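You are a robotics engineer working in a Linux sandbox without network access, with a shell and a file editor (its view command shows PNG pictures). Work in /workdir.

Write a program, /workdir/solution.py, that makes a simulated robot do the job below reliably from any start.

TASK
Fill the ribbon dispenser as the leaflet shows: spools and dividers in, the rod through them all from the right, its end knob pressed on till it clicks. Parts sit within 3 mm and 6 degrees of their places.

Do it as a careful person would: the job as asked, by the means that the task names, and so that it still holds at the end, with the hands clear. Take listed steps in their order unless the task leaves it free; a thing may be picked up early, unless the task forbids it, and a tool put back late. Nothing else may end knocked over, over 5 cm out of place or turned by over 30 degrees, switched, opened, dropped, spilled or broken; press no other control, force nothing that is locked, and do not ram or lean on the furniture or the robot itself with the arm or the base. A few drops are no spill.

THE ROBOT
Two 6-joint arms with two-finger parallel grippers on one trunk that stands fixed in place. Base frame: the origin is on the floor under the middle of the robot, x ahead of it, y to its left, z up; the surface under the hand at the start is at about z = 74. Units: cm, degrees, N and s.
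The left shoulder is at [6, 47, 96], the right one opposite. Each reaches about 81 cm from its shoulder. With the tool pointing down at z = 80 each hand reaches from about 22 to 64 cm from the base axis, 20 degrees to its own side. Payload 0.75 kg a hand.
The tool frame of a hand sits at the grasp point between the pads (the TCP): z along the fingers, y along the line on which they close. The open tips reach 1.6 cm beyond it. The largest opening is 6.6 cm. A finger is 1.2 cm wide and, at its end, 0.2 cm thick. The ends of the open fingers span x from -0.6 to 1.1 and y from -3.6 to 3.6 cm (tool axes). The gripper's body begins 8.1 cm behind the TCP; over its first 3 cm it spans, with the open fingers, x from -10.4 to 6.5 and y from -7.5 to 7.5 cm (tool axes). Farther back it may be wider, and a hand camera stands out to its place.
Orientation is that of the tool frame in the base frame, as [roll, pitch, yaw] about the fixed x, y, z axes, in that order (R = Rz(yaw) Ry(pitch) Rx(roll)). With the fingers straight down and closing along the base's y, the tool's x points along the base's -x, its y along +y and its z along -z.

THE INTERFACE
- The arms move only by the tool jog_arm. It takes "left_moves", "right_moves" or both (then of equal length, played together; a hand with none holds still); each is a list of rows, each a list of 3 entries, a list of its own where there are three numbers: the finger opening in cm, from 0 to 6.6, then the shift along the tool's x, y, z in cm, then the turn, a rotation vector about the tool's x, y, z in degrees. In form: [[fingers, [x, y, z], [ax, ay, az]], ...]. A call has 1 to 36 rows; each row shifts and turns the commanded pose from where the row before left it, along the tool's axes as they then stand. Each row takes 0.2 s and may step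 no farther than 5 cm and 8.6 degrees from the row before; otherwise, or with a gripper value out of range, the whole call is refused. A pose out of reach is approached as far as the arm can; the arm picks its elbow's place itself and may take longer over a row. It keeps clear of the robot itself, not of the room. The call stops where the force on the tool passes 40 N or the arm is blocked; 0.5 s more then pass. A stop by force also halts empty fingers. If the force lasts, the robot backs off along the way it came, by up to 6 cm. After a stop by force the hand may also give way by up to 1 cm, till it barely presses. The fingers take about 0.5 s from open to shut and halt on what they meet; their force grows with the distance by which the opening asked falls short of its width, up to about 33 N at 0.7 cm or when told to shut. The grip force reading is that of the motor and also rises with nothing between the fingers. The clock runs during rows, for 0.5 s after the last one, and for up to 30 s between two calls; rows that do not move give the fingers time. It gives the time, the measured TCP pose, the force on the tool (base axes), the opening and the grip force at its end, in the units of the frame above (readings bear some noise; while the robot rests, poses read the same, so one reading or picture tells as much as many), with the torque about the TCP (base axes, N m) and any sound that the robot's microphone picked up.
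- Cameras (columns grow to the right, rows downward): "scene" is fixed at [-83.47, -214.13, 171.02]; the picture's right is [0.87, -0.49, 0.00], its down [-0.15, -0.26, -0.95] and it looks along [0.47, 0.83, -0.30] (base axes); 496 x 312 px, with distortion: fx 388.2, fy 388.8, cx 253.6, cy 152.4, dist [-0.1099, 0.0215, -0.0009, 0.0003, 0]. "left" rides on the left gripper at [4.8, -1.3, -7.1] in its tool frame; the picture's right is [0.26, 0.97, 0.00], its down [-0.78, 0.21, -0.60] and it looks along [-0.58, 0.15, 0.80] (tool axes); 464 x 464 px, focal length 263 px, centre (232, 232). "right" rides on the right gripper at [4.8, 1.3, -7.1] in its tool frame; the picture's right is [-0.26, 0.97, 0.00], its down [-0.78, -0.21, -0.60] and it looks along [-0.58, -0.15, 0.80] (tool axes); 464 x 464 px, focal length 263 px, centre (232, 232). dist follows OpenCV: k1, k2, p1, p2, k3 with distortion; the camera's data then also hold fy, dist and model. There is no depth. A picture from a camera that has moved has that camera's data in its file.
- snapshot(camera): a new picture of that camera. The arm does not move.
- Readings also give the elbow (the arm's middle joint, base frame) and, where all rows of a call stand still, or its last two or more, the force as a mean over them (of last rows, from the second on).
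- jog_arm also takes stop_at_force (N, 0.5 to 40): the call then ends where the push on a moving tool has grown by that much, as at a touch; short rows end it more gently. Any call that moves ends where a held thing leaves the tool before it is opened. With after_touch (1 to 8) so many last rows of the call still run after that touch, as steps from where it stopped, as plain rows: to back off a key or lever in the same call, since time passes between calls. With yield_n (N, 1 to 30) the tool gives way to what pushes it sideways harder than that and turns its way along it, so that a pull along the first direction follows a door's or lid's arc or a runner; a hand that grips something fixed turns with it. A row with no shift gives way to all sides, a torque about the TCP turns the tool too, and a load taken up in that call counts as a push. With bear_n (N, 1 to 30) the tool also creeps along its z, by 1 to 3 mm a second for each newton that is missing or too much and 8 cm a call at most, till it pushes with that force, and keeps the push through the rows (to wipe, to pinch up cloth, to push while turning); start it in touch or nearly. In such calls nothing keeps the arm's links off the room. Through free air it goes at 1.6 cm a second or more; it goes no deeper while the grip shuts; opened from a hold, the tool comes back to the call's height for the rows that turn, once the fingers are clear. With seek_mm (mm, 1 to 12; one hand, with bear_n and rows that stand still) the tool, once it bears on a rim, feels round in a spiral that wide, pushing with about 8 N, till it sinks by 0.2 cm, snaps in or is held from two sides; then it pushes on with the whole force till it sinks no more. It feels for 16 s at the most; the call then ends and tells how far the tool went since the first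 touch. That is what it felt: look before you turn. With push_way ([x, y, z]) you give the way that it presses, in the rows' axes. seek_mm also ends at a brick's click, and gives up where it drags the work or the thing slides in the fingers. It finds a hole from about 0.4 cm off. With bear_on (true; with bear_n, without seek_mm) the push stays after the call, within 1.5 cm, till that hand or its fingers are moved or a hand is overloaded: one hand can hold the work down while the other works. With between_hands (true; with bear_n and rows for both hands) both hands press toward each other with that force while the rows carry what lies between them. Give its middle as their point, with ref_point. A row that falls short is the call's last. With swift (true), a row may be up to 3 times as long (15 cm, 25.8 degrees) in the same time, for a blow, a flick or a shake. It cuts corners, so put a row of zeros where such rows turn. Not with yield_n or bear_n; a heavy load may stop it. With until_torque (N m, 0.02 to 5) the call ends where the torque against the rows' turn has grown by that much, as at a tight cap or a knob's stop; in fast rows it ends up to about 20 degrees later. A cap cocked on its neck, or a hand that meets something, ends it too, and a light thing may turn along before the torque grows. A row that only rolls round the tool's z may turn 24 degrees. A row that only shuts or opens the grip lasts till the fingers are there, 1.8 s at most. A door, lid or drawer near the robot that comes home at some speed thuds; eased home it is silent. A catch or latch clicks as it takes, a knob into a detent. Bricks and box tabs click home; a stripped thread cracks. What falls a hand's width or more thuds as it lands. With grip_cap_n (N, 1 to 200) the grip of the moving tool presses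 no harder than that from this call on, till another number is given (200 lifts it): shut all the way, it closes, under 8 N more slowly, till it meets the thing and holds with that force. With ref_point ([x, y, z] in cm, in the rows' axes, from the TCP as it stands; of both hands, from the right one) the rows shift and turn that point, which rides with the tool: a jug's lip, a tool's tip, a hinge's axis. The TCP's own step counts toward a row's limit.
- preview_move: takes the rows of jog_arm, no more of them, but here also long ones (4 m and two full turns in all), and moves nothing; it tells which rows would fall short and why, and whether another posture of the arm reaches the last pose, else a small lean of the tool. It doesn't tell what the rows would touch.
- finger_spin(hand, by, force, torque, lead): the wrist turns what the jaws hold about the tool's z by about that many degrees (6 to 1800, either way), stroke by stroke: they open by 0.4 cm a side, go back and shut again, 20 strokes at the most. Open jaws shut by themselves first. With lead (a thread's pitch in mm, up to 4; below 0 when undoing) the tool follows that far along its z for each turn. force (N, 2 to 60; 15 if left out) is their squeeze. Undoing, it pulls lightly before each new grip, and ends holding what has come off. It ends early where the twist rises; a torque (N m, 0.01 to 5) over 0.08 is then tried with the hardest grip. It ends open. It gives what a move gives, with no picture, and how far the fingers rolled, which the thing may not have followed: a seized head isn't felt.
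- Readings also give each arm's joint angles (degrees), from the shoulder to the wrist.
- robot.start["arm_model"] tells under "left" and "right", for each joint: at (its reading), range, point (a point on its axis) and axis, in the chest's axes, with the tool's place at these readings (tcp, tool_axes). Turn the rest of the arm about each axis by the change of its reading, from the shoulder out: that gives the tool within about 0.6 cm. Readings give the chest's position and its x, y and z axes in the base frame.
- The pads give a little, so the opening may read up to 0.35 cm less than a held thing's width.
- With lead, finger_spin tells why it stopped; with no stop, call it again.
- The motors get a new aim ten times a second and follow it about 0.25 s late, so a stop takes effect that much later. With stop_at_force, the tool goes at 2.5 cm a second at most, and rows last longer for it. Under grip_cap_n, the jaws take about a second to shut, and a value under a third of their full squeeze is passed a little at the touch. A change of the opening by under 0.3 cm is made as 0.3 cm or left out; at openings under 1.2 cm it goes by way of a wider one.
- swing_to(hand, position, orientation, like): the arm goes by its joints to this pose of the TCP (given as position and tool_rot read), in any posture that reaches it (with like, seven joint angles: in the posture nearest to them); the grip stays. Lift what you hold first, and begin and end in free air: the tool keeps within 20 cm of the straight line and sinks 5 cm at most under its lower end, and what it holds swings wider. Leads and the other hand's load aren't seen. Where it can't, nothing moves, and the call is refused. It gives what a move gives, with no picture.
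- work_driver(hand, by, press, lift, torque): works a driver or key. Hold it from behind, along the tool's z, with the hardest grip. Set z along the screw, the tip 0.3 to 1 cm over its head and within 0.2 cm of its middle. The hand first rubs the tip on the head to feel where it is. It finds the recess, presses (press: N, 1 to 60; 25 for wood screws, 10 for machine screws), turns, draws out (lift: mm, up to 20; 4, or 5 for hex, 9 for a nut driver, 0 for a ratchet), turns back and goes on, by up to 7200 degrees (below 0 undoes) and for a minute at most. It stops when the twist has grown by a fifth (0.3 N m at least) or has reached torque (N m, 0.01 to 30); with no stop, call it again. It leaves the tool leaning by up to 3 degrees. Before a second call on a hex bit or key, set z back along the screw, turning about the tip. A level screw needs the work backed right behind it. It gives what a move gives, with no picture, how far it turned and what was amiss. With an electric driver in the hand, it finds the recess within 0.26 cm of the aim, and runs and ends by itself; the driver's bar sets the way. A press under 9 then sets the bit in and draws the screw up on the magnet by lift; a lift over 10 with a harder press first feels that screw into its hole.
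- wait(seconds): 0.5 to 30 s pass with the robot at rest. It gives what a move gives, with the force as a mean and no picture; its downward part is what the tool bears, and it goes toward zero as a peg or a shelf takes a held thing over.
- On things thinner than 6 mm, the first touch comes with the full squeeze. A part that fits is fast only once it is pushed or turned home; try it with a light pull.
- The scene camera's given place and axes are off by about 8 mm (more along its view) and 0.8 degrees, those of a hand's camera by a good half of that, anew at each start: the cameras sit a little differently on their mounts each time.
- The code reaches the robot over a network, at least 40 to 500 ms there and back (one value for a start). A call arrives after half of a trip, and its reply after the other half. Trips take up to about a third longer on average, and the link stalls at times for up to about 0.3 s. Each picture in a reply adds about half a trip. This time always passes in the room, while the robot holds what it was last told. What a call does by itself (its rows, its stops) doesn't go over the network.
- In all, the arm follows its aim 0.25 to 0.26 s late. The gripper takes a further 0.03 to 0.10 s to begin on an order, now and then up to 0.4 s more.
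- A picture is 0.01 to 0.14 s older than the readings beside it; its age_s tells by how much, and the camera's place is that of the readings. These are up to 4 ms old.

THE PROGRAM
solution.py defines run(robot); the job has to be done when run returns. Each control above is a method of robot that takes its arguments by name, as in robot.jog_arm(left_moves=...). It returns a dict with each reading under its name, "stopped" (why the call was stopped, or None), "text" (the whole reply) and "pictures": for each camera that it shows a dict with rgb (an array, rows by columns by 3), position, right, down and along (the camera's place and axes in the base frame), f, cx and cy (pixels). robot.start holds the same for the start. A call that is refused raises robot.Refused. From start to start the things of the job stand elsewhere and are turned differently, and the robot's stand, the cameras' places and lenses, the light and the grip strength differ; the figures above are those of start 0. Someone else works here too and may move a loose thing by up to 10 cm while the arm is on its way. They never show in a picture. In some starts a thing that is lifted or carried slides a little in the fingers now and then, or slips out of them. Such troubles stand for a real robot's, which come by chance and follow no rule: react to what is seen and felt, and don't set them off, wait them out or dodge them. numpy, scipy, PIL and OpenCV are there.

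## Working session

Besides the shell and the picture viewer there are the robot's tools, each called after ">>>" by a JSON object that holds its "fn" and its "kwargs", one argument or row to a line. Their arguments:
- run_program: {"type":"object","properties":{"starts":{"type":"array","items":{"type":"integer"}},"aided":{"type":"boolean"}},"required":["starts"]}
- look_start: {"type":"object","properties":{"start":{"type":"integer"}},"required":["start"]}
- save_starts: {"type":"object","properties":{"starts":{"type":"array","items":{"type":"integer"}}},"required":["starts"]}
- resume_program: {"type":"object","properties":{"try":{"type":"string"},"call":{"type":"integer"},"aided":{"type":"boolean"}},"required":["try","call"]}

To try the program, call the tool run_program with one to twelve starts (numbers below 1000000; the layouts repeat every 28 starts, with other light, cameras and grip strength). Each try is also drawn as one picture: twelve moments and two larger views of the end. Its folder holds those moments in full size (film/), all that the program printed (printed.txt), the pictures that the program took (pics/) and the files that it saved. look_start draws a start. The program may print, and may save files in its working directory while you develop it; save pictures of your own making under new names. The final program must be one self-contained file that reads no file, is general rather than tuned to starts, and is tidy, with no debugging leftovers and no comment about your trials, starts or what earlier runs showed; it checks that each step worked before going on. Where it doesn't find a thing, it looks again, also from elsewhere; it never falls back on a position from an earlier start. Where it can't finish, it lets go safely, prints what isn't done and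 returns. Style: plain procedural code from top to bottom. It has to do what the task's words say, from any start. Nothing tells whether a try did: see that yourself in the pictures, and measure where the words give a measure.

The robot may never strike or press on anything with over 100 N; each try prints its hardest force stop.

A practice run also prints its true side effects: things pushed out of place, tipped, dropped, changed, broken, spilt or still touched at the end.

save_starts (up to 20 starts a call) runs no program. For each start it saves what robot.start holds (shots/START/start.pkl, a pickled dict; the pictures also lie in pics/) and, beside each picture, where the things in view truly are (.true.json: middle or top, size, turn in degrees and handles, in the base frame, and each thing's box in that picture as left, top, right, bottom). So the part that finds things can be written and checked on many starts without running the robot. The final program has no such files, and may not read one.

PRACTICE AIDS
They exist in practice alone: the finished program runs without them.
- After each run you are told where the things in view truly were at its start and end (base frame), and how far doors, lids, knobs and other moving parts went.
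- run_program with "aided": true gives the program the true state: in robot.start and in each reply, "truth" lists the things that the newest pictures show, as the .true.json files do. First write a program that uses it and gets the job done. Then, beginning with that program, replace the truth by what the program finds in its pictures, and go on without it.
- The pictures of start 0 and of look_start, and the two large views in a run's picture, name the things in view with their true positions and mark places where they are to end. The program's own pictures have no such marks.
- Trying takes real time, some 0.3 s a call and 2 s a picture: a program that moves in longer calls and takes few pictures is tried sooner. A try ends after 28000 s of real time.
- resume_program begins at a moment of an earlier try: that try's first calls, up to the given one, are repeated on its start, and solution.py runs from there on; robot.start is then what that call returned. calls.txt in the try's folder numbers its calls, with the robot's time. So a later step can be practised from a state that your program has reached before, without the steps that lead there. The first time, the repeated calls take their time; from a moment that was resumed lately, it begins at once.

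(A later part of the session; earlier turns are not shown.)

```bash
cd /workdir && cat src/e_see.py
```

```text
# ---------------------------------------------------------------- seeing

def take_view(job, arm):
    """A new picture of a hand's camera, placed as the arm's model has it, with the hands left out."""
    picture = job.robot.snapshot(camera=arm.side)["pictures"][arm.side]
    arm.joints = backward(arm, camera_pose(picture) @ inverse(arm.told_mount))
    carry_along(arm)
    view, other = make_view(picture), other_arm(job, arm)
    view.pose = tool_pose(arm) @ arm.mount
    for corners in hand_corners(arm.sign, arm.width)[:4]:
        hide(view, apply(tool_pose(arm), corners), 3)
    for corners in hand_corners(other.sign, other.width):
        hide(view, apply(tool_pose(other), corners), 3)
    return view


def calibrate_camera(job, arm):
    """Find how the camera sits on its hand from the fingers in its pictures."""
    sights = []
    for opening in (2.6, WIDE_OPEN):
        set_fingers(job, arm, opening)
        view = make_view(job.robot.snapshot(camera=arm.side)["pictures"][arm.side])
        view.pose = arm.told_mount
        sights.append((view, [make_thing("fingers", finger_shape(arm.width), pose())], []))
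    fit = align(sights, arm.told_mount, spread(0.4, 0.4))
    if fit.share < 0.5:
        return False
    arm.mount = arm.told_mount @ inverse(step_pose(fit.step))
    return True


def look(job, arm):
    """A picture located against board and holder, which may have been shifted since the last one."""
    view = take_view(job, arm)
    view.located = (learn_place(job, arm, view, np.r_[[0.01] * 3, [0] * 3, [0.02] * 6], 0.45, 50)
                    or learn_place(job, arm, view, np.r_[1, 1, 0.1, 0, 0, 1.5 * DEG, [0.1] * 6], 0.58, 100))
    measure_light(job, view)
    return view


def learn_place(job, arm, view, drift, share, support):
    """A Kalman step learns the arm's errors from a view if enough of the kit's edges fit; tells if they did."""
    tool, doubt = tool_pose(arm), arm.doubt + np.diag(drift ** 2)
    back = tool[:3, :3].T
    slopes = np.c_[np.block([[back, back @ np.cross(np.eye(3), tool[:3, 3]).T], [0 * back, back]]),
                   slopes_of(arm, arm.joints + arm.offsets)]
    prior = slopes @ doubt @ slopes.T + spread(0.05, 0.15)
    kit = [job.things["board"], job.things["holder"]]
    fit = align([(view, kit, besides(job, "board", "holder"))], tool, prior)
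    if fit.share < share or fit.support < support:
        return False
    gain = doubt @ slopes.T @ np.linalg.inv(prior)
    change = gain @ step_between(step_pose(fit.step), pose())
    arm.base, arm.offsets = step_pose(change[:6]) @ arm.base, arm.offsets + change[6:]
    arm.doubt = doubt - gain @ (prior - np.linalg.inv(np.linalg.inv(prior) + fit.information)) @ gain.T
    view.pose = tool @ inverse(step_pose(fit.step)) @ arm.mount
    carry_along(arm)
    return True


def measure_light(job, view):
    """Take brightness and tint of white from those of the board."""
    spots = np.array(list(product(np.arange(-12, 13, 2), np.arange(-35, 36, 2), [0])))
    pixels, depth = project(view, spots)
    pixels = pixels[(depth > 1) & (sample(view.free, pixels.clip(-9, 9999)) > 0)]
    if len(pixels) > 20:
        view.white = np.median(sample(view.features, pixels), axis=0) - COLOURS["board"]


def fit_thing(job, thing, views, doubt, pivot=None):
    """Fit a thing to pictures without changing it; the doubt is about the pivot's axes."""
    pivot = thing.pose if pivot is None else pivot
    fit = align([(view, [thing], besides(job, thing.name) + [job.deck]) for view in views], pivot, doubt)
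    fit.pose = pivot @ step_pose(fit.step) @ inverse(pivot) @ thing.pose
    return fit


def locate(job, thing, views, doubt, pivot=None):
    """Bring a thing's pose up to date; tells if it was seen near where it was thought to be."""
    fit = fit_thing(job, thing, views, doubt, pivot)
    if fit.share < 0.6:
        wide = fit_thing(job, thing, views, 9 * doubt, pivot)
        fit = wide if wide.merit > 1.2 * fit.merit else fit
    seen = fit.share > 0.42 and fit.support > 15
    if seen:
        thing.pose = fit.pose
    return seen


def middle_of(thing):
    return apply(thing.pose, (thing.shape.corners.min(0) + thing.shape.corners.max(0)) / 2)


def locate_held(job, arm, views, slack=1.0):
    """Find how a thing lies in the fingers."""
    doubt = spread(np.array([0.25, 0.06, 0.25]) * slack, np.array([1.2, 4, 1.2]) * slack)
    seen = locate(job, arm.held, views, doubt, tool_pose(arm) @ pose(TIP))
    arm.hold = inverse(tool_pose(arm)) @ arm.held.pose
    return seen


def relocate(job, thing, views):
    """Locate a thing again, be it at rest or in a hand."""
    for arm in job.arms.values():
        if arm.held is thing:
            return locate_held(job, arm, views)
    angle = min(4, 18 / np.ptp(thing.shape.corners, axis=0).max())
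    doubt = spread((0.25, 0.25, 0.06 if views[-1].located else 0.2), (angle / 2, angle / 2, angle))
    return locate(job, thing, views, doubt, pose(middle_of(thing)))


def locate_holder(job, views):
    """The holder has a little play between its stops."""
    holder = job.things["holder"]
    if locate(job, holder, views, spread((0.06, 0.06, 1e-3), (1e-3, 1e-3, 0.3))):
        holder.pose = pose(holder.pose[:3, 3] * [1, 1, 0], turn(Z, yaw_of(holder.pose)))


def yaw_of(frame):
    return np.arctan2(frame[1, 0], frame[0, 0]) / DEG


def aimed(arm, target, yaw, tilt, distance):
    """A pose whose camera has the target at this distance, in the part of the picture below the fingers."""
    axes = turn(Z, yaw) @ turn(Y, 180 - tilt)
    sight = unit(np.array([-0.33, 0.09 * arm.sign, 0.94]))
    return pose(target - axes @ (arm.mount[:3, 3] + distance * sight), axes)


def find_holder(view, shape):
    """The holder's rough pose from the teal in a picture, or None."""
    spots = [spot for spot in on_level(view, patches(view, "teal", 150)[:6], 2) if length(spot[:2]) < 62]
    poses = [pose(spot * [1, 1, 0], turn(Z, yaw)) for spot in spots[:3] for yaw in range(-18, 19, 6)]
    found = search([view], shape, poses, 6, 0.6)
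    return found[0][1] if found and found[0][0] > 35 else None


def page_contrast(view, rim, inward):
    """How much a rim, given in any number of places, looks like that of a white page."""
    inside, outside = (project(view, rim + way * inward)[0].clip(-9, 9999) for way in (0.5, -0.9))
    step = sample(view.features, inside)[..., 0] - sample(view.features, outside)[..., 0]
    like = np.minimum(sample(likeness(view, "white"), inside) + 0.7, (step - 0.07) / 0.12).clip(-1, 1)
    return (like * sample(view.free, inside) * sample(view.free, outside)).sum(1)


def find_leaflet(job, views):
    """Locate the leaflet behind the board by the rim of its page; tells if it was seen."""
    up = unit(np.array([13.2, 0, 26.6]))
    rim = [(y * Y + 0.3 * Z, up) for y in np.arange(-20, 21, 1.6)]
    rim += [(side * 21 * Y + 0.3 * Z + high * up, -side * Y) for side in (1, -1) for high in np.arange(1, 20, 1.6)]
    rim, inward = np.swapaxes(rim, 0, 1)
    best = 0, None
    for x in np.arange(12, 44, 0.5):
        places = np.array([(x, y, TABLE_Z) for y in np.arange(-30, 30, 0.5)])
        for axes in (turn(Z, yaw) for yaw in range(-24, 25, 2)):
            scores = sum(page_contrast(view, places[:, None] + rim @ axes.T, inward @ axes.T) for view in views)
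            best = max(best, (scores.max(), pose(places[scores.argmax()], axes)), key=lambda hit: hit[0])
    if best[0] < 14:
        return False
    job.things["leaflet"] = make_thing("leaflet", leaflet_shape(), best[1])
    locate(job, job.things["leaflet"], views, spread((0.3, 0.3, 0.03), (0.05, 0.3, 0.8)))
    return True


def off_deck(job, place, distance):
    """The place, moved ahead if it is nearer than that to the robot's deck."""
    return np.r_[max(place[0], corners_of(job.deck)[:, 0].max() + distance), place[1:]]


def viewpoints(job, arm, target, yaw, tilt, distance, avoid=()):
    """Free poses within reach that look at a target, the nearest to the wish first."""
    things, nearest = obstacles(job, arm) + list(avoid), off_deck(job, target - (4, 0, 2), 1)
    changes = product(range(-45, 46, 15), range(-30, 31, 10), range(0, 21, 3))
    for around, over, farther in sorted(changes, key=lambda change: length(np.divide(change, (15, 10, 3)))):
        goal = aimed(arm, target, yaw + around, tilt + over, distance + farther)
        joints = joints_for(arm, goal)
        eye = apply(goal, arm.mount[:3, 3])
        hidden = cast([job.deck], eye, unit(nearest - eye)[None])[1][0] >= 0
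        if reserve(joints) > 3 and not hidden and clearance(load_at(arm, joints), things, 4, 4) >= 4:
            yield goal


def watch(job, arm, *wish, avoid=()):
    """Open an empty hand and take it to where its camera sees a target; tells if there is such a place."""
    if arm.opening != WIDE_OPEN:
        set_fingers(job, arm, WIDE_OPEN)
    goal = next(viewpoints(job, arm, *wish, avoid=avoid), None)
    if goal is not None:
        go_near(job, arm, goal)
    return goal is not None


# ---------------------------------------------------------------- finding loose things

SEARCH_SPOTS = ((-4, 0), (6, 24), (0, -20), (16, 8), (20, 30), (-4, 38), (-20, 8), (-20, 30), (-20, -16), (18, -18),
                (32, 24), (32, 0), (12, 46), (0, -40))


def ground_at(place):
    return 0.0 if abs(place[0]) < 13.5 and abs(place[1]) < 36.5 else TABLE_Z


def resting_poses(thing, view, pixel, tilts):
    """Ways in which a round thing could rest at this pixel, with its axis so many degrees from level."""
    radius, half = size_of(thing)
    poses = [pose((0, y, AXIS_Z)) for y in BAYS.values()
             if thing.name in BAYS and length(on_level(view, [pixel], 5)[0] - (0, y, 5)) < 3.5]
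    for tilt in tilts:
        height = radius * np.cos(tilt * DEG) + half * abs(np.sin(tilt * DEG))
        middle = on_level(view, [pixel], height)[0]
        step = 360 if tilt == 90 else 30 if tilt else 15
        for ground in {ground_at(middle + 0.8 * radius * way) for way in (X, -X, Y, -Y)}:
            place = on_level(view, [pixel], ground + height)[0]
            poses += [pose(place, turn(Z, yaw) @ turn(X, tilt)) for yaw in range(0, 360 if tilt else 180, step)]
    return poses


def round_guesses(thing, view, others, tilts):
    """Likely poses of a spool or a knob, from the patches of its colour."""
    radius = size_of(thing)[0]
    pixels = (patches(view, thing.name) if thing.name in BAYS else blobs(view, "knob"))[:12]
    spots = on_level(view, pixels, radius)
    behind = cast(others, view.pose[:3, 3], rays_through(view, pixels))[0] - length(spots - view.pose[:3, 3])
    for pixel in pixels[(behind > -1.6 * radius) & (np.abs(spots[:, :2]) < 58).all(1)][:3]:
        found = search([view], thing.shape, resting_poses(thing, view, pixel, tilts), radius, radius / 8, others)
        found = [where for score, where in found if score > 0.15 * radius ** 2
                 and apply(where, thing.shape.corners)[:, 2].min() > ground_at(where[:3, 3]) - 0.5]
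        yield from found[:3]


def rod_guesses(job, views, others):
    """Likely poses of the rod: its head looks like the knob, and its shaft stands out from both its sides."""
    axes = np.array([turn(Z, yaw) @ turn(X, tilt) for yaw in np.arange(0, 360, 1.5) for tilt in range(-8, 17, 2)])
    lines = np.array(list(product((0, -0.9, 0.9), range(2, 19), [0]))) @ axes.transpose(0, 2, 1)
    found = []
    for head in (where[:3, 3] for view in views for where in round_guesses(job.things["knob"], view, others, [0])):
        score = 0
        for view in views:
            pixels = project(view, head + lines)[0].clip(-9, 9999)
            middle, *sides = np.split(sample(view.features, pixels), 3, axis=1)
            seen = np.min(np.split(sample(view.free, pixels), 3, axis=1), axis=0)
            score += (length(middle - sides).min(0).clip(0, 0.3) * seen).sum(1)
        found.append((score.max(), pose(head, axes[score.argmax()])))
    return [where for _, where in sorted(found, key=lambda hit: -hit[0])[:5]]


def new_edges(view, others):
    """The strength of edges that no known thing explains: a picture for each of eight directions across them."""
    known, soft = visible_edges(view, others, []), cv2.GaussianBlur(view.features, (0, 0), 0.8)
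    slopes = np.stack(np.gradient(soft, axis=(1, 0)), -1)
    pictures = []
    for angle in np.arange(8) * np.pi / 8:
        across, along = np.array([[np.cos(angle), np.sin(angle)], [-np.sin(angle), np.cos(angle)]])
        strength = np.maximum(length(slopes @ across) - 1.5 * length(slopes @ along) - 0.004, 0)
        strength = np.float32(strength / (strength + 0.015))
        for pixel in known.pixels[np.abs(known.across @ across) > 0.85]:
            cv2.circle(strength, pixel.round().astype(int).tolist(), 3, 0, -1)
        pictures.append((cv2.GaussianBlur(cv2.dilate(strength, np.ones((3, 3))), (0, 0), 1.3) - 0.3) * view.free)
    return pictures


def divider_guesses(divider, view, others, spot):
    """Likely poses of a divider that stands, leans or lies near a spot, from its outline and its wood."""
    corners = plate(DIVIDER_OUTLINE, 0) - DIVIDER_MIDDLE
    sides = list(zip(corners, np.roll(corners, 1, axis=0), (6, 8, 6, 5, 3, 5)))
    runs = np.array([(end - start) / count for start, end, count in sides for _ in range(count)])
    rim = np.array([start + (end - start) * (k + 0.5) / count for start, end, count in sides for k in range(count)])
    span = np.arange(-12, 12.1, 0.5)
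    places = np.array(list(product(span, span, [0]))) + spot * [1, 1, 0]
    edges, wood = new_edges(view, others), np.minimum(likeness(view, "divider"), 0)
    found = []
    tips = [(90, 0), *product((77, 60, 42, 22, 0), (0, 90, 120, 180, 240, 270))]
    for (lean, spin), yaw in product(tips, range(0, 360, 10)):
        axes = turn(Z, yaw) @ turn(X, lean) @ turn(Y, spin)
        points = rim @ axes.T
        middles = places + (0.2 - points[:, 2].min()) * Z
        steps = np.diff(project(view, middles.mean(0) + [points, points + runs @ axes.T])[0], axis=0)[0]
        ways = np.round(np.arctan2(steps[:, 0], -steps[:, 1]) * 8 / np.pi).astype(int) % 8
        pixels = project(view, points[:, None] + middles)[0].clip(-9, 9999)
        score = sum(length(steps[ways == way]) @ sample(edges[way], pixels[ways == way]) for way in set(ways))
        score += length(steps[::3]) @ sample(wood, 0.7 * pixels[::3] + 0.3 * pixels.mean(0)) * 2
        score[np.abs(unit(middles - view.pose[:3, 3]) @ axes[:, 1]) < 0.3] = -np.inf
        found.append((score.max(), pose(middles[score.argmax()] - axes @ DIVIDER_MIDDLE, axes)))
    guesses = []
    for score, where in sorted(found, key=lambda hit: -hit[0])[:80]:
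        outline = apply(where, plate(DIVIDER_OUTLINE, 0))
        if all(length(outline[:, None] - other).min(1).max() > 1.3 for _, other in guesses):
            guesses.append((where, outline))
    return [where for where, _ in guesses[:6]]


def best_guess(job, thing, views, guesses, doubt):
    """Fit each guess to the pictures and take the best if it is good and no other thing; tells if one was."""
    middle, taken = DIVIDER_MIDDLE * is_divider(thing), [centre_of(other) for other in besides(job, thing.name)]
    fits = [fit_thing(job, make_thing(thing.name, thing.shape, where), views, doubt, pose(apply(where, middle)))
            for where in guesses]
    for fit in sorted(fits, key=lambda fit: -fit.merit)[:3]:
        parts = [fit]
        if thing.name == "rod":
            parts.append(fit_thing(job, make_thing("rod", job.things["knob"].shape, fit.pose), views, spread(0.1, 1)))
        good = all(part.share > 0.45 for part in parts) and fit.support > 15 * len(views)
        if good and length(taken - apply(fit.pose, middle)).min() > 1.2:
            thing.pose, thing.lost = fit.pose, False
            return True
    return False


def centre_of(thing):
    """The point about which a thing's guesses are uncertain."""
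    return apply(thing.pose, DIVIDER_MIDDLE * is_divider(thing))


def face_hole(knob, views):
    """Turn the knob's frame so that its hole is at the end where the pictures show a dark middle."""
    darker = 0
    for view, end in product(views, (KNOB_HALF, -KNOB_HALF)):
        facing = unit(view.pose[:3, 3] - apply(knob.pose, end * Y)) @ knob.pose[:3, 1] * np.sign(end)
        ring, middle = (np.median(sample(view.features, project(view, apply(knob.pose, disc(radius, end)))[0])[:, 0])
                        for radius in (0.9, 0.2))
        darker += end * max(facing - 0.2, 0) * np.clip(ring - middle - 0.12, -0.12, 0.12)
    if darker > 0:
        knob.pose = about_face(knob.pose)


def find(job, thing, views, spot=None):
    """Search pictures of one spot for a thing; tells if it was found."""
    others = besides(job, thing.name)
    if is_divider(thing):
        guesses = [where for view in views for where in divider_guesses(thing, view, others, spot)]
        return best_guess(job, thing, views, guesses, spread((0.4, 0.4, 0.6), 7))
    if thing.name == "rod":
        return best_guess(job, thing, views, rod_guesses(job, views, others), spread(0.35, 1.5))
    for tilts, angles in (((0, 90), (2, 2, 7)), ((30, 60), 7)):
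        guesses = [where for view in views for where in round_guesses(thing, view, others, tilts)]
        if best_guess(job, thing, views, guesses, spread((0.35, 0.35, 0.25), angles)):
            return True
    return False


def look_round(job, arm, spot, distance):
    """Two pictures of a spot from different sides."""
    views = []
    for yaw, tilt in ((-5, 8), (-55, 30)):
        if watch(job, arm, spot, yaw * arm.sign, tilt, distance):
            views.append(look(job, arm))
    return views


def seek(job, thing):
    """Look for a thing at one spot after another, first where it was last, till a close look bears it out."""
    last = centre_of(thing)[:2]
    for x, y in (last, *sorted(SEARCH_SPOTS, key=lambda spot: length(spot - last))):
        use_left = y > -12 and not job.left.held or job.right.held
        arm, other = (job.left, job.right) if use_left else (job.right, job.left)
        if not other.held:
            park(job, other)
        spot = off_deck(job, (x, y, 1.5), 3)
        views = look_round(job, arm, spot, 31)
        for _ in range(2):
            if not find(job, thing, views, spot):
                break
            spot = centre_of(thing)
            views = look_round(job, arm, spot, 23)
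            if best_guess(job, thing, views, [thing.pose], spread(0.3, 3)):
                if thing.name == "knob":
                    face_hole(thing, views)
                return
            thing.lost = True
    raise Trouble(f"the {thing.name} is not to be seen")
```

```bash
cd /workdir && cat src/f_hand.py src/g_start.py
```

```text
# ---------------------------------------------------------------- handling things

OPEN_SPOTS = ((2.3, 14), (2.3, 20), (2.3, 28), (-8, 20.5), (-8, 28), (-8.5, 4), (-8.5, -4), (0, -14))


def leaning(tilt, yaw=0):
    """The direction that points so many degrees ahead of straight down."""
    return turn(Z, yaw) @ turn(Y, -tilt) @ -Z


def pinch(tip, approach, closing):
    """The tool's pose with its fingertips at a place."""
    axes = np.c_[np.cross(closing, approach), closing, approach]
    return pose(tip - axes @ TIP, axes)


def backed(tool, distance):
    return tool @ pose(-distance * Z)


def holding(arm, where):
    """The tool's pose that has its load at this pose."""
    return where @ inverse(arm.hold)


def hand_with(job, thing):
    return next((arm for arm in job.arms.values() if arm.held is thing), None)


def is_ready(arm, thing):
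    """Whether this hand holds the thing so that it can be put in."""
    return arm.held is thing and arm.grip.final


def must(stopped, what):
    if stopped:
        raise Trouble(f"{what} was stopped: {stopped}")


def make_grip(tool, width, opening, cost=0.0, final=False):
    """A way to take a thing. With a final one it can be put in; with others it has to be gripped anew."""
    return Record(tool=tool, width=width, opening=opening, cost=cost, final=final)


def awkwardness(arm, grip, things):
    """How awkward it is to come in straight to this grip; infinite where that cannot be done."""
    if grip.tool[2, 2] > -0.3:
        return np.inf
    stations = [joints_for(arm, backed(grip.tool, distance)) for distance in (0.2, 2, 5.5)]
    spare = min(map(reserve, stations + [joints_for(arm, shifted(grip.tool, 4 * Z))]))
    if spare < 0:
        return np.inf
    total = 4 / (spare + 3) + np.abs(stations[0] - arm.joints).max() / 400
    for joints in stations:
        room = clearance(arm_things(arm, joints, grip.opening), things, 0.1, 1.3)
        if room < 0.1:
            return np.inf
        total += 0.25 / room
    return total


def best_grips(job, arms, thing, grips, count=1):
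    """The best of the grips that one of these arms can make, each with its arm and its whole cost."""
    rated = []
    things = {arm.side: obstacles(job, arm, [thing.name], arms_give_way=True) for arm in arms}
    for grip, arm in product(sorted(grips, key=lambda grip: grip.cost), arms):
        if len(rated) == count and grip.cost + 0.7 > rated[-1].cost:
            break
        cost = grip.cost + awkwardness(arm, grip, things[arm.side])
        if cost < np.inf:
            rated.append(Record(**{**vars(grip), "arm": arm, "cost": cost}))
            rated = sorted(rated, key=lambda grip: grip.cost)[:count]
    return rated


def idle_arms(job):
    return [arm for arm in job.arms.values() if not arm.held]


def come_in(job, arm, goal, distance, within):
    """Bring the tool to so far behind a pose; where something is in the way, go back."""
    if not settle(job, arm, backed(goal, distance), within, tries=4):
        slide(job, arm, backed(goal, 5.5), touching=True)
        raise Trouble(f"something is in the way of the {arm.side} hand")


def shut_on(job, arm, thing, grip, aside=0.0):
    """Close on a thing; the fingers square its nearest axis and bring its origin to so far aside."""
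    set_fingers(job, arm, 0.0)
    if not grip.width - 0.42 < arm.width < grip.width + 0.3:
        set_fingers(job, arm, grip.opening)
        raise Trouble(f"the {arm.side} hand missed the {thing.name}")
    arm.held, arm.grip, arm.hold = thing, grip, inverse(tool_pose(arm)) @ thing.pose
    axis = arm.hold[:3, 1]
    wanted = np.sign(axis[1]) * Y if abs(axis[1]) > 0.7 else unit(axis * [1, 0, 1])
    square = Rotation.from_rotvec(np.cross(axis, wanted)).as_matrix()
    arm.hold = pose(TIP) @ pose(axes=square) @ pose(-TIP) @ arm.hold
    arm.hold[1, 3] = aside
    carry_along(arm)


def take(job, arm, thing, grip):
    """Approach a grip on a thing by the camera, and close on it."""
    on_thing, play = inverse(thing.pose) @ grip.tool, grip.opening - grip.width
    narrow = play < 0.75
    make_room(job, arm, grip.tool, backed(grip.tool, 5.5))
    set_fingers(job, arm, grip.opening)
    travel(job, arm, backed(grip.tool, 5.5))
    for distance in (2.4, 0.9, 0.7) if narrow else (2.4, 0):
        seen = relocate(job, thing, [look(job, arm)])
        moved = step_between(grip.tool, thing.pose @ on_thing)
        if not seen or length(moved[:3]) > 1.2 or length(moved[3:]) > 12 * DEG:
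            thing.lost = not seen and not hand_with(job, thing)
            must(slide(job, arm, backed(grip.tool, 5.5)), "the retreat")
            raise Trouble(f"the {thing.name} is not where it was")
        come_in(job, arm, thing.pose @ on_thing, distance, min(0.16, play / 5) + 0.05 * int(distance))
    if narrow:
        slide(job, arm, backed(thing.pose @ on_thing, -0.1), 0.3, touching=True)
    shut_on(job, arm, thing, grip, inverse(on_thing)[1, 3] if is_divider(thing) else 0.0)


def lift(job, arm, height):
    """Lift the load straight, or back toward the hand where something leans over it."""
    tool, things = tool_pose(arm), [thing for thing in obstacles(job, arm) if thing.name not in ("board", "holder")]
    goals = [shifted(tool, height * (Z - back * unit(tool[:3, 2] * [1, 1, 0]))) for back in (0, 0.5, 1)]
    goal = max(goals, key=lambda goal: clearance(load_at(arm, joints_for(arm, goal)), things, most=0.25))
    must(slide(job, arm, goal), "the lift")


def let_go(job, arm, opening=None, back=5.0):
    """Open the fingers and draw them back."""
    arm.held = None
    set_fingers(job, arm, opening or arm.grip.opening)
    must(slide(job, arm, backed(tool_pose(arm), back), 1.5), "the retreat")


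def bring(job, arm, where, pace=1.0, **options):
    """Move the load straight to a pose; returns why it stopped, or None."""
    return slide(job, arm, holding(arm, where), pace, **options)


def steady(job, arm, where, within, point=(0, 0, 0), tries=6):
    """Correct till a point of the load is so near its place; tells if nothing was in the way."""
    return settle(job, arm, holding(arm, where), within, apply(arm.hold, point), tries)


def seat_of(job, y, z, x=0.0):
    return job.things["holder"].pose @ pose((x, y, z))


def in_holder(job, thing):
    return inverse(job.things["holder"].pose) @ thing.pose


def sits(job, thing, y, z, within):
    """Whether a thing is so near this place in the holder along each axis, and square to it."""
    where = in_holder(job, thing)
    near = (np.abs(where[:3, 3] - (0, y, z)) < within).all()
    return not thing.lost and near and abs(where[1, 1]) > np.cos(4.5 * DEG)


def look_with_both(job, arm, slack=1.0):
    """Locate the holder and an arm's load with both cameras."""
    views, thing = [look(job, other_arm(job, arm)), look(job, arm)], arm.held
    locate_holder(job, views)
    if locate_held(job, arm, views, slack) or locate_held(job, arm, views, 3):
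        return
    set_fingers(job, arm, arm.opening)
    spun = [thing.pose @ pose(DIVIDER_MIDDLE, turn(Y, spin)) @ pose(-DIVIDER_MIDDLE) for spin in range(0, 360, 30)]
    if is_divider(thing) and best_guess(job, thing, views, spun, spread((1, 0.1, 1), (1.5, 10, 1.5))):
        arm.hold, arm.grip.final = inverse(tool_pose(arm)) @ thing.pose, False
    raise Trouble(f"the {thing.name} does not lie in the fingers as it should")


# ---------------------------------------------------------------- getting a good grip on round things

def rim_grips(thing):
    """Grips across the rim, from all sides."""
    radius, middle, axis = size_of(thing)[0], thing.pose[:3, 3], thing.pose[:3, 1]
    across = unit(np.cross(axis, Z + 0.01 * X))
    for spin, tilt, side in product(range(0, 360, 15), (35, 45, 55, 70, 90, 110, 125, 135, 145), (1, -1)):
        closing = turn(axis, spin) @ across
        approach = turn(closing, side * tilt) @ axis
        if approach[2] < -0.55 and abs(closing[2]) < 0.55:
            tool = pinch(middle + 0.8 * approach + 0.25 * length(approach[:2]) * Z, approach, closing)
            cost = 1.2 * abs(closing[2]) + 2 * (approach[2] + 1) ** 2 + abs(tilt - 90) / 100 + 0.3 * (abs(tilt - 90) > 45)
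            yield from (make_grip(tool, 2 * radius, 2 * radius + play, cost + 1.5 - play) for play in (1.5, 0.9))


def upright_hold(hold):
    """The same hold on a rim, the thing's frame spun so that x runs across the fingers and z toward the hand."""
    axis = hold[:3, 1]
    across = unit(Y - axis * axis[1])
    across *= -np.sign(np.cross(across, axis)[2])
    return pose(hold[:3, 3], np.c_[across, axis, np.cross(across, axis)])


def good_places(thing):
    """(cost, place, yaw) of the ways to leave a round thing where it is easy to take."""
    if thing.name == "rod":
        return [(abs(yaw) / 30, (x, -32, KNOB_RADIUS), yaw) for x in (-3, 0, 3) for yaw in (0, 30, -30)]
    if thing.name == "knob":
        places, detour = [(0, KNOB_REST, 0)], 3
    else:
        places, detour = [(0, (x, y, 2.68), yaw) for x, y in CRADLES for yaw in (0, 180)], 0.6
    height = size_of(thing)[0]
    return places + [(detour, (x, y, height), yaw) for x, y in OPEN_SPOTS for yaw in range(0, 360, 30)]


def best_place(job, arm, thing, grip, hold):
    """The best tool pose, as a list of one grip or none, for setting down a thing that is held by its rim."""
    others, grips = besides(job, thing.name, "board"), []
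    for cost, place, yaw in good_places(thing):
        where = pose(place + 0.02 * Z, turn(Z, yaw))
        room = clearance([make_thing("", thing.shape, where)], others, 1.2)
        if room > 1.2:
            grips.append(make_grip(where @ inverse(hold), grip.width, grip.opening, cost + 3 / room))
    return best_grips(job, [arm], thing, grips)


def take_by_rim(job, thing):
    """Take a thing with a grip that lets it be set down in a good place."""
    plans = []
    for grip in best_grips(job, idle_arms(job), thing, rim_grips(thing), 12):
        places = best_place(job, grip.arm, thing, grip, upright_hold(inverse(grip.tool) @ thing.pose))
        plans += [(grip.cost + place.cost, grip) for place in places]
    if not plans:
        raise Trouble(f"the {thing.name} cannot be gripped where it is")
    grip = min(plans, key=lambda plan: plan[0])[1]
    take(job, grip.arm, thing, grip)
    lift(job, grip.arm, 3)


def rearrange(job, thing):
    """Move a round thing to a good place, with its axis level."""
    if not hand_with(job, thing):
        take_by_rim(job, thing)
    arm = hand_with(job, thing)
    locate_held(job, arm, [look(job, arm)])
    arm.hold = upright_hold(arm.hold)
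    places = best_place(job, arm, thing, arm.grip, arm.hold)
    if not places:
        raise Trouble(f"there is no place to set the {thing.name} down")
    where = places[0].tool @ arm.hold
    make_room(job, arm, places[0].tool, shifted(places[0].tool, 3.5 * Z))
    travel(job, arm, holding(arm, shifted(where, 3.5 * Z)))
    locate_held(job, arm, [look(job, arm)])
    steady(job, arm, shifted(where, 0.8 * Z), 0.2)
    steady(job, arm, where, (0.2, 0.2, 0.12), tries=3)
    let_go(job, arm)
    thing.lost = not relocate(job, thing, [look(job, arm)])


def fetch(job, arm, thing, final_grips):
    """Take a round thing with one of its final grips; where none can be made, rearrange it first."""
    for _ in range(4):
        if thing.lost:
            seek(job, thing)
        grips = [] if hand_with(job, thing) else best_grips(job, [arm], thing, final_grips(thing))
        if grips and grips[0].cost < 4:
            return take(job, arm, thing, grips[0])
        rearrange(job, thing)
    raise Trouble(f"the {thing.name} cannot be brought into a good grip")
# ---------------------------------------------------------------- finding the kit

def make_job(robot):
    """Until the holder is found, the board's frame lies under the robot's origin."""
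    arms = {side: make_arm(robot, side) for side in ("left", "right")}
    job = Record(robot=robot, arms=arms, things={}, room=[], clicked=False, **arms)
    for arm in arms.values():
        arm.base = pose((0, 0, TABLE_Z - SURFACE_Z))
    furnish(job, [box(18, 90, -70, 70, -9, 9)])
    return job


def furnish(job, blocks):
    """The robot's own deck and the given blocks are the fixed obstacles."""
    deck = apply(job.left.base, box(-20, 17.7, -55, 55, 60, 84.5))
    job.room = [make_thing("room", make_shape([(corners, "table")], 2), pose()) for corners in [deck, *blocks]]
    job.deck = job.room[0]


def find_kit(job):
    """Find the holder and make it the origin; the fixtures stand at known places beside it."""
    holder = make_thing("holder", holder_shape(), pose())
    travel(job, job.right, pinch((34, -22, 24), -Z, Y))
    for x, y in ((34, 15), (30, 5), (38, 28), (28, 40), (46, 18)):
        travel(job, job.left, pinch((x, y, 24), -Z, Y))
        for arm in job.arms.values():
            arm.calibrated = arm.calibrated or calibrate_camera(job, arm)
        where = find_holder(take_view(job, job.left), holder.shape)
        if where is None:
            continue
        start = job.left.base
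        job.things = {"holder": holder, "board": make_thing("board", board_shape(), pose())}
        job.left.base, job.left.doubt = inverse(where) @ start, first_doubt(1.5, 3)
        if look(job, job.left).located:
            break
        job.things, job.left.base = {}, start
    else:
        raise Trouble("the holder is not to be seen")
    job.right.base, job.right.doubt = job.left.base, first_doubt(1.2, 1.5)
    furnish(job, [box(-24, 58, -70, 57, -9, TABLE_Z), box(58, 70, -70, 57, 0, 70), box(-24, 58, 57, 70, 0, 70)])
    for name, (x, y) in zip(SLOTS, RACK):
        job.things[name] = make_thing(name, divider_shape(), pose((x, y, 0)))
    job.things["rod"] = make_thing("rod", rod_shape(), pose(ROD_REST))
    job.things["knob"] = make_thing("knob", knob_shape(), pose(KNOB_REST))
    for colour in BAYS:
        job.things[colour] = make_thing(colour, spool_shape(colour), pose((*CRADLES[1], 2.5)), lost=True)


def dividers(job):
    return [job.things[name] for name in SLOTS]


def first_doubt(shift, yaw):
    """Covariance of an arm's base and of its joints' offsets before it has seen the kit."""
    return np.diag(np.r_[shift, shift, 0.5, 0.2 * DEG, 0.2 * DEG, yaw * DEG, 0.5, 0.4, 0.6, 2, 2, 1] ** 2)


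def survey(job):
    """Locate both arms, then the leaflet and the spools, which stand in the arms' way."""
    views = []
    for arm, y in ((job.right, -19), (job.left, 11)):
        for x, z in ((-6, 22), (-10, 26), (-3, 19)):
            go_near(job, arm, pinch((x, y, z), -Z, Y))
            view = look(job, arm)
            if view.located:
                break
        else:
            raise Trouble(f"the {arm.side} camera does not see the kit")
        views.append(view)
    for y in (28, 18, 36):
        travel(job, job.left, pinch((-5, y, 24), -Z, Y))
        views.append(look(job, job.left))
        if "leaflet" not in job.things:
            find_leaflet(job, views)
        for colour, view in product(BAYS, views[:0:-1]):
            if job.things[colour].lost:
                find(job, job.things[colour], [view])
        if "leaflet" in job.things and not any(thing.lost for thing in job.things.values()):
            break
    for divider in dividers(job):
        locate(job, divider, views[:2], spread((0.2, 0.05, 0.02), (1, 0.2, 1)))
```

```bash
cd /workdir && cat src/h_divider.py src/i_spool.py
```

```text
# ---------------------------------------------------------------- the dividers

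DIVIDER_GRIP = pinch((-0.9, 0, 5.4), leaning(50), Y)
FAR_CORNER = 3.1 * X
MEETING_SPOTS = ((-8.5, -2, 8), (-8, -9, 8.5), (-8.5, -2, 12), (-6, -10, 12))


def top_grips(where):
    """The final grips on a divider at this pose: on its faces, over either of its slanted edges."""
    return [make_grip(backed(side @ DIVIDER_GRIP, short), 0.4, 1.9, 2 * short, final=True)
            for short in (0, 0.4) for side in (where, about_face(where))]


def spare_grips(where):
    """For a fallen divider: its faces anywhere round its outline, its two long edges, or an edge and its hole."""
    outline = plate(DIVIDER_OUTLINE, 0) - DIVIDER_MIDDLE
    normals = unit(np.cross(outline - np.roll(outline, 1, axis=0), Y))
    for angle, depth, side in product(range(0, 360, 20), (1.3, 0.8), (Y, -Y)):
        approach = leaning(angle)
        reach = 1 / (-(normals @ approach) / (normals * outline).sum(1)).max()
        tip = DIVIDER_MIDDLE - (reach - depth) * approach
        yield make_grip(where @ pinch(tip, approach, side), 0.4, 1.9, 2.8 - depth)
    spans = [(3.2 * Z, X, 6.2, 2.0), (1.6 * Z, X, 6.2, 2.8), (1.06 * Z, Z, 2.12, 3.4),
             (2.7 * Z + 1.84 * X, X, 2.52, 3.2), (2.7 * Z - 1.84 * X, X, 2.52, 3.2)]
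    for (middle, closing, width, cost), face, tilt, side in product(spans, (Y, -Y), range(-45, 46, 15), (1, -1)):
        approach = turn(closing, tilt) @ face
        tip = middle + (0.18 - 0.5 * abs(np.sin(tilt * DEG))) * face
        opening = min(width + 0.7, WIDE_OPEN)
        yield make_grip(where @ pinch(tip, approach, side * closing), width, opening, cost + abs(tilt) / 60)


def take_divider(job, arm, divider, grip):
    """After a final grip the divider's frame is that in which the hand comes from -x."""
    take(job, arm, divider, grip)
    if grip.final and arm.hold[2, 0] < 0:
        arm.hold = about_face(arm.hold)
        carry_along(arm)


def meeting(job, giver, taker):
    """A pose in the air for a held divider, and the grip with which the other hand can take it there."""
    things = besides(job, giver.held.name) + job.room
    choices = product(range(-90, 241, 30), range(-90, 91, 30), range(-180, 151, 30), range(len(MEETING_SPOTS)))
    for yaw, lean, spin, spot in sorted(choices, key=lambda c: np.abs(np.subtract(c, (90, 0, 0, 0))) @ (1, 2, 2, 100)):
        axes = turn(Z, yaw) @ turn(X, lean) @ turn(Y, spin)
        where = pose(MEETING_SPOTS[spot] - axes @ DIVIDER_MIDDLE, axes)
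        giving = holding(giver, where)
        if giving[2, 2] > -0.3 or min(reserve(joints_for(giver, backed(giving, back))) for back in (0, 7)) < 6:
            continue
        load = load_at(giver, joints_for(giver, giving))
        for grip in top_grips(where):
            stations = [joints_for(taker, backed(grip.tool, distance)) for distance in (0, 3, 10)]
            if grip.tool[2, 2] > -0.2 or min(map(reserve, stations)) < 6:
                continue
            hands = [part for joints in stations for part in arm_things(taker, joints, grip.opening)]
            if clearance(hands, load[:2], 0.6) >= 0.6 and clearance(hands + load, things, 1.5) >= 1.5:
                return where, grip
    raise Trouble(f"the {giver.held.name} cannot be handed over")


def hand_over(job, giver):
    divider, taker = giver.held, other_arm(job, giver)
    where, grip = meeting(job, giver, taker)
    waiting = backed(grip.tool, 10)
    if not is_in_way(job, taker, waiting):
        go_near(job, taker, waiting)
    make_room(job, giver, holding(giver, where))
    go_near(job, giver, holding(giver, where))
    go_near(job, taker, waiting)
    look_with_both(job, giver, 1 if giver.grip.final else 2)
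    grip.tool = divider.pose @ inverse(where) @ grip.tool
    take_divider(job, taker, divider, grip)
    let_go(job, giver, back=7)


def fetch_divider(job, divider):
    """Only the left hand reaches the slots; it gets the divider from the right one unless it can take it itself."""
    if not hand_with(job, divider):
        grips = best_grips(job, idle_arms(job), divider, [*top_grips(divider.pose), *spare_grips(divider.pose)])
        if not grips:
            divider.lost = True
            raise Trouble(f"the {divider.name} cannot be gripped where it is")
        take_divider(job, grips[0].arm, divider, grips[0])
        lift(job, grips[0].arm, 3.5)
    while not is_ready(job.left, divider):
        hand_over(job, hand_with(job, divider))


def tipped(job, slot, x, z):
    """A divider tipped ahead in its slot, with its far corner at this place."""
    return seat_of(job, slot, z, x) @ pose(axes=turn(Y, 8)) @ pose(-FAR_CORNER)


def insert_divider(job, divider, slot):
    """Dip a divider's far corner between the ribs, slide it to the far wall, then level it and set it down."""
    left = job.left
    hover = joints_for(left, holding(left, tipped(job, slot, 2.9, 4.3)))
    watch(job, job.right, seat_of(job, slot, 4)[:3, 3], 70, 30, 24, avoid=load_at(left, hover))
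    travel(job, left, tool_pose(left, hover))
    for slack in (1, 0.5):
        look_with_both(job, left, slack)
        steady(job, left, tipped(job, slot, 2.9, 3.6), (0.14, 0.1, 0.2), FAR_CORNER)
    for where in (tipped(job, slot, 2.9, 1.85), tipped(job, slot, 3.27, 1.85),
                  seat_of(job, slot, 1.7, 0.15), seat_of(job, slot, FLOOR_Z - 0.05)):
        bring(job, left, where, 0.5, touching=True)
        if miss_at(left, holding(left, where), apply(left.hold, FAR_CORNER))[0][2] > 0.35:
            break
    look_with_both(job, left)
    if not sits(job, divider, slot, FLOOR_Z, 0.4):
        lift(job, left, 4.5 - divider.pose[2, 3])
        raise Trouble(f"the {divider.name} does not go into its slot")
    let_go(job, left, 1.5)
    divider.pose = seat_of(job, slot, FLOOR_Z)
    divider.lost = not locate(job, divider, [look(job, job.right), look(job, left)], spread(0.15, 1.5))


def place_divider(job, divider):
    slot = SLOTS[divider.name]
    if divider.lost:
        seek(job, divider)
    if hand_with(job, divider) or not sits(job, divider, slot, FLOOR_Z, 0.25):
        fetch_divider(job, divider)
        insert_divider(job, divider, slot)
    if not sits(job, divider, slot, FLOOR_Z, 0.25):
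        raise Trouble(f"the {divider.name} does not sit in its slot")
# ---------------------------------------------------------------- the spools

FACE_DEPTH = 1.55               # from a spool's middle to the fingertips on its faces
RELEASE = pinch((-2.85, 0, 6.55), leaning(55), Y)


def face_grips(spool):
    """The final grips on a spool. One that comes askew turns the spool as it closes."""
    axis = spool.pose[:3, 1]
    for side, tilt, askew, opening in product((1, -1), range(-60, 61, 10), (0, 18, -18), (3.8, 3.0)):
        closing = turn(Z, askew) @ axis * side
        approach = turn(closing, -tilt) @ unit(closing * closing[2] - Z)
        tool = pinch(spool.pose[:3, 3] - FACE_DEPTH * approach, approach, closing)
        if abs(axis[2]) < 0.75 and (opening > 3 or not askew):
            yield make_grip(tool, 2 * SPOOL_HALF, opening, abs(tilt - 10) / 100 + 3.8 - opening + abs(askew) / 20, True)


def bay_grips(spool):
    """Grips on the top of a spool's rim between two dividers."""
    for roll, tilt, side, opening in product((0, 10, 20, 30), range(-15, 16, 5), (1, -1), (WIDE_OPEN, 5.9)):
        across, _, up = (turn(Y, -roll) @ turn(X, tilt)).T
        tool = pinch(spool.pose[:3, 3] + 0.55 * up, -up, side * across)
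        yield make_grip(tool, 2 * SPOOL_RADIUS - 0.2, opening, (roll + abs(tilt)) / 50)


def bay_middle(job, colour):
    """Midway between the faces that bound a bay."""
    into = inverse(job.things["holder"].pose)
    faces = [7.7, -7.7] + [apply(into @ thing.pose, 4 * Z)[1] + side for thing in dividers(job) for side in (0.2, -0.2)]
    return (min(y for y in faces if y > BAYS[colour]) + max(y for y in faces if y < BAYS[colour])) / 2


def check_bay(job, spool):
    """Find where in its bay a spool lies; it counts as lost if it is not there."""
    view = look(job, job.left)
    locate_holder(job, [view])
    spool.pose = seat_of(job, BAYS[spool.name], AXIS_Z)
    spool.lost = not locate(job, spool, [view], spread((0.1, 0.2, 0.1), (2, 0.1, 2)))


def lay_spool(job, spool):
    """Guide a spool in between the dividers and let it go where the fingers have no more room."""
    left = job.left
    hover = seat_of(job, BAYS[spool.name], 0) @ backed(RELEASE, 5.2)
    make_room(job, left, hover)
    travel(job, left, hover)
    view = look(job, left)
    locate_holder(job, [view])
    locate_held(job, left, [view])
    for thing in dividers(job):
        locate(job, thing, [view], spread((0.03, 0.03, 0.01), (1, 0.1, 0.3)))
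    goal = seat_of(job, bay_middle(job, spool.name), 0) @ RELEASE @ pose((TIP - left.hold[:3, 3]) * [1, 1, 0])
    for distance in (4.4, 3.2, 2.1, 0):
        come_in(job, left, goal, distance, (0.2, 0.1, 0.2))
    let_go(job, left, 3.0)
    set_fingers(job, left, 5.0)
    check_bay(job, spool)


def centre_spool(job, spool):
    """Shift a spool that lies in its bay to the middle of it."""
    grips = best_grips(job, idle_arms(job), spool, bay_grips(spool))
    if not grips:
        raise Trouble(f"the {spool.name} spool cannot be gripped in its bay")
    arm, tool = grips[0].arm, grips[0].tool
    make_room(job, arm, tool, backed(tool, 5.5))
    set_fingers(job, arm, grips[0].opening)
    travel(job, arm, backed(tool, 5.5))
    for distance in (2.4, 0):
        look(job, arm)
        come_in(job, arm, tool, distance, 0.16)
    shut_on(job, arm, spool, grips[0])
    where = in_holder(job, spool)
    where[:3, 3] = 0, BAYS[spool.name], AXIS_Z + 0.05
    steady(job, arm, job.things["holder"].pose @ where, (0.2, 0.07, 0.2))
    let_go(job, arm)
    inspect_bay(job, spool)


def inspect_bay(job, spool):
    viewpoint = seat_of(job, BAYS[spool.name], 0) @ backed(RELEASE, 6)
    make_room(job, job.left, viewpoint)
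    travel(job, job.left, viewpoint)
    check_bay(job, spool)


def adjust_spool(job, spool, within):
    """Centre a spool that lies farther than that from the middle of its bay."""
    bay = BAYS[spool.name]
    if sits(job, spool, bay, AXIS_Z, 0.6) and abs(in_holder(job, spool)[1, 3] - bay) > within:
        centre_spool(job, spool)
    if not sits(job, spool, bay, AXIS_Z, (0.4, 0.25, 0.4)):
        raise Trouble(f"the {spool.name} spool does not sit in its bay")


def place_spool(job, spool):
    if not job.right.held:
        park(job, job.right)
    if spool.lost:
        seek(job, spool)
    if not sits(job, spool, BAYS[spool.name], AXIS_Z, 0.6):
        if not is_ready(job.left, spool):
            fetch(job, job.left, spool, face_grips)
            lift(job, job.left, 3)
        lay_spool(job, spool)
    adjust_spool(job, spool, 0.18)


def review_spool(job, spool):
    """The rod may have dragged a spool along."""
    inspect_bay(job, spool)
    adjust_spool(job, spool, 0.23)
```

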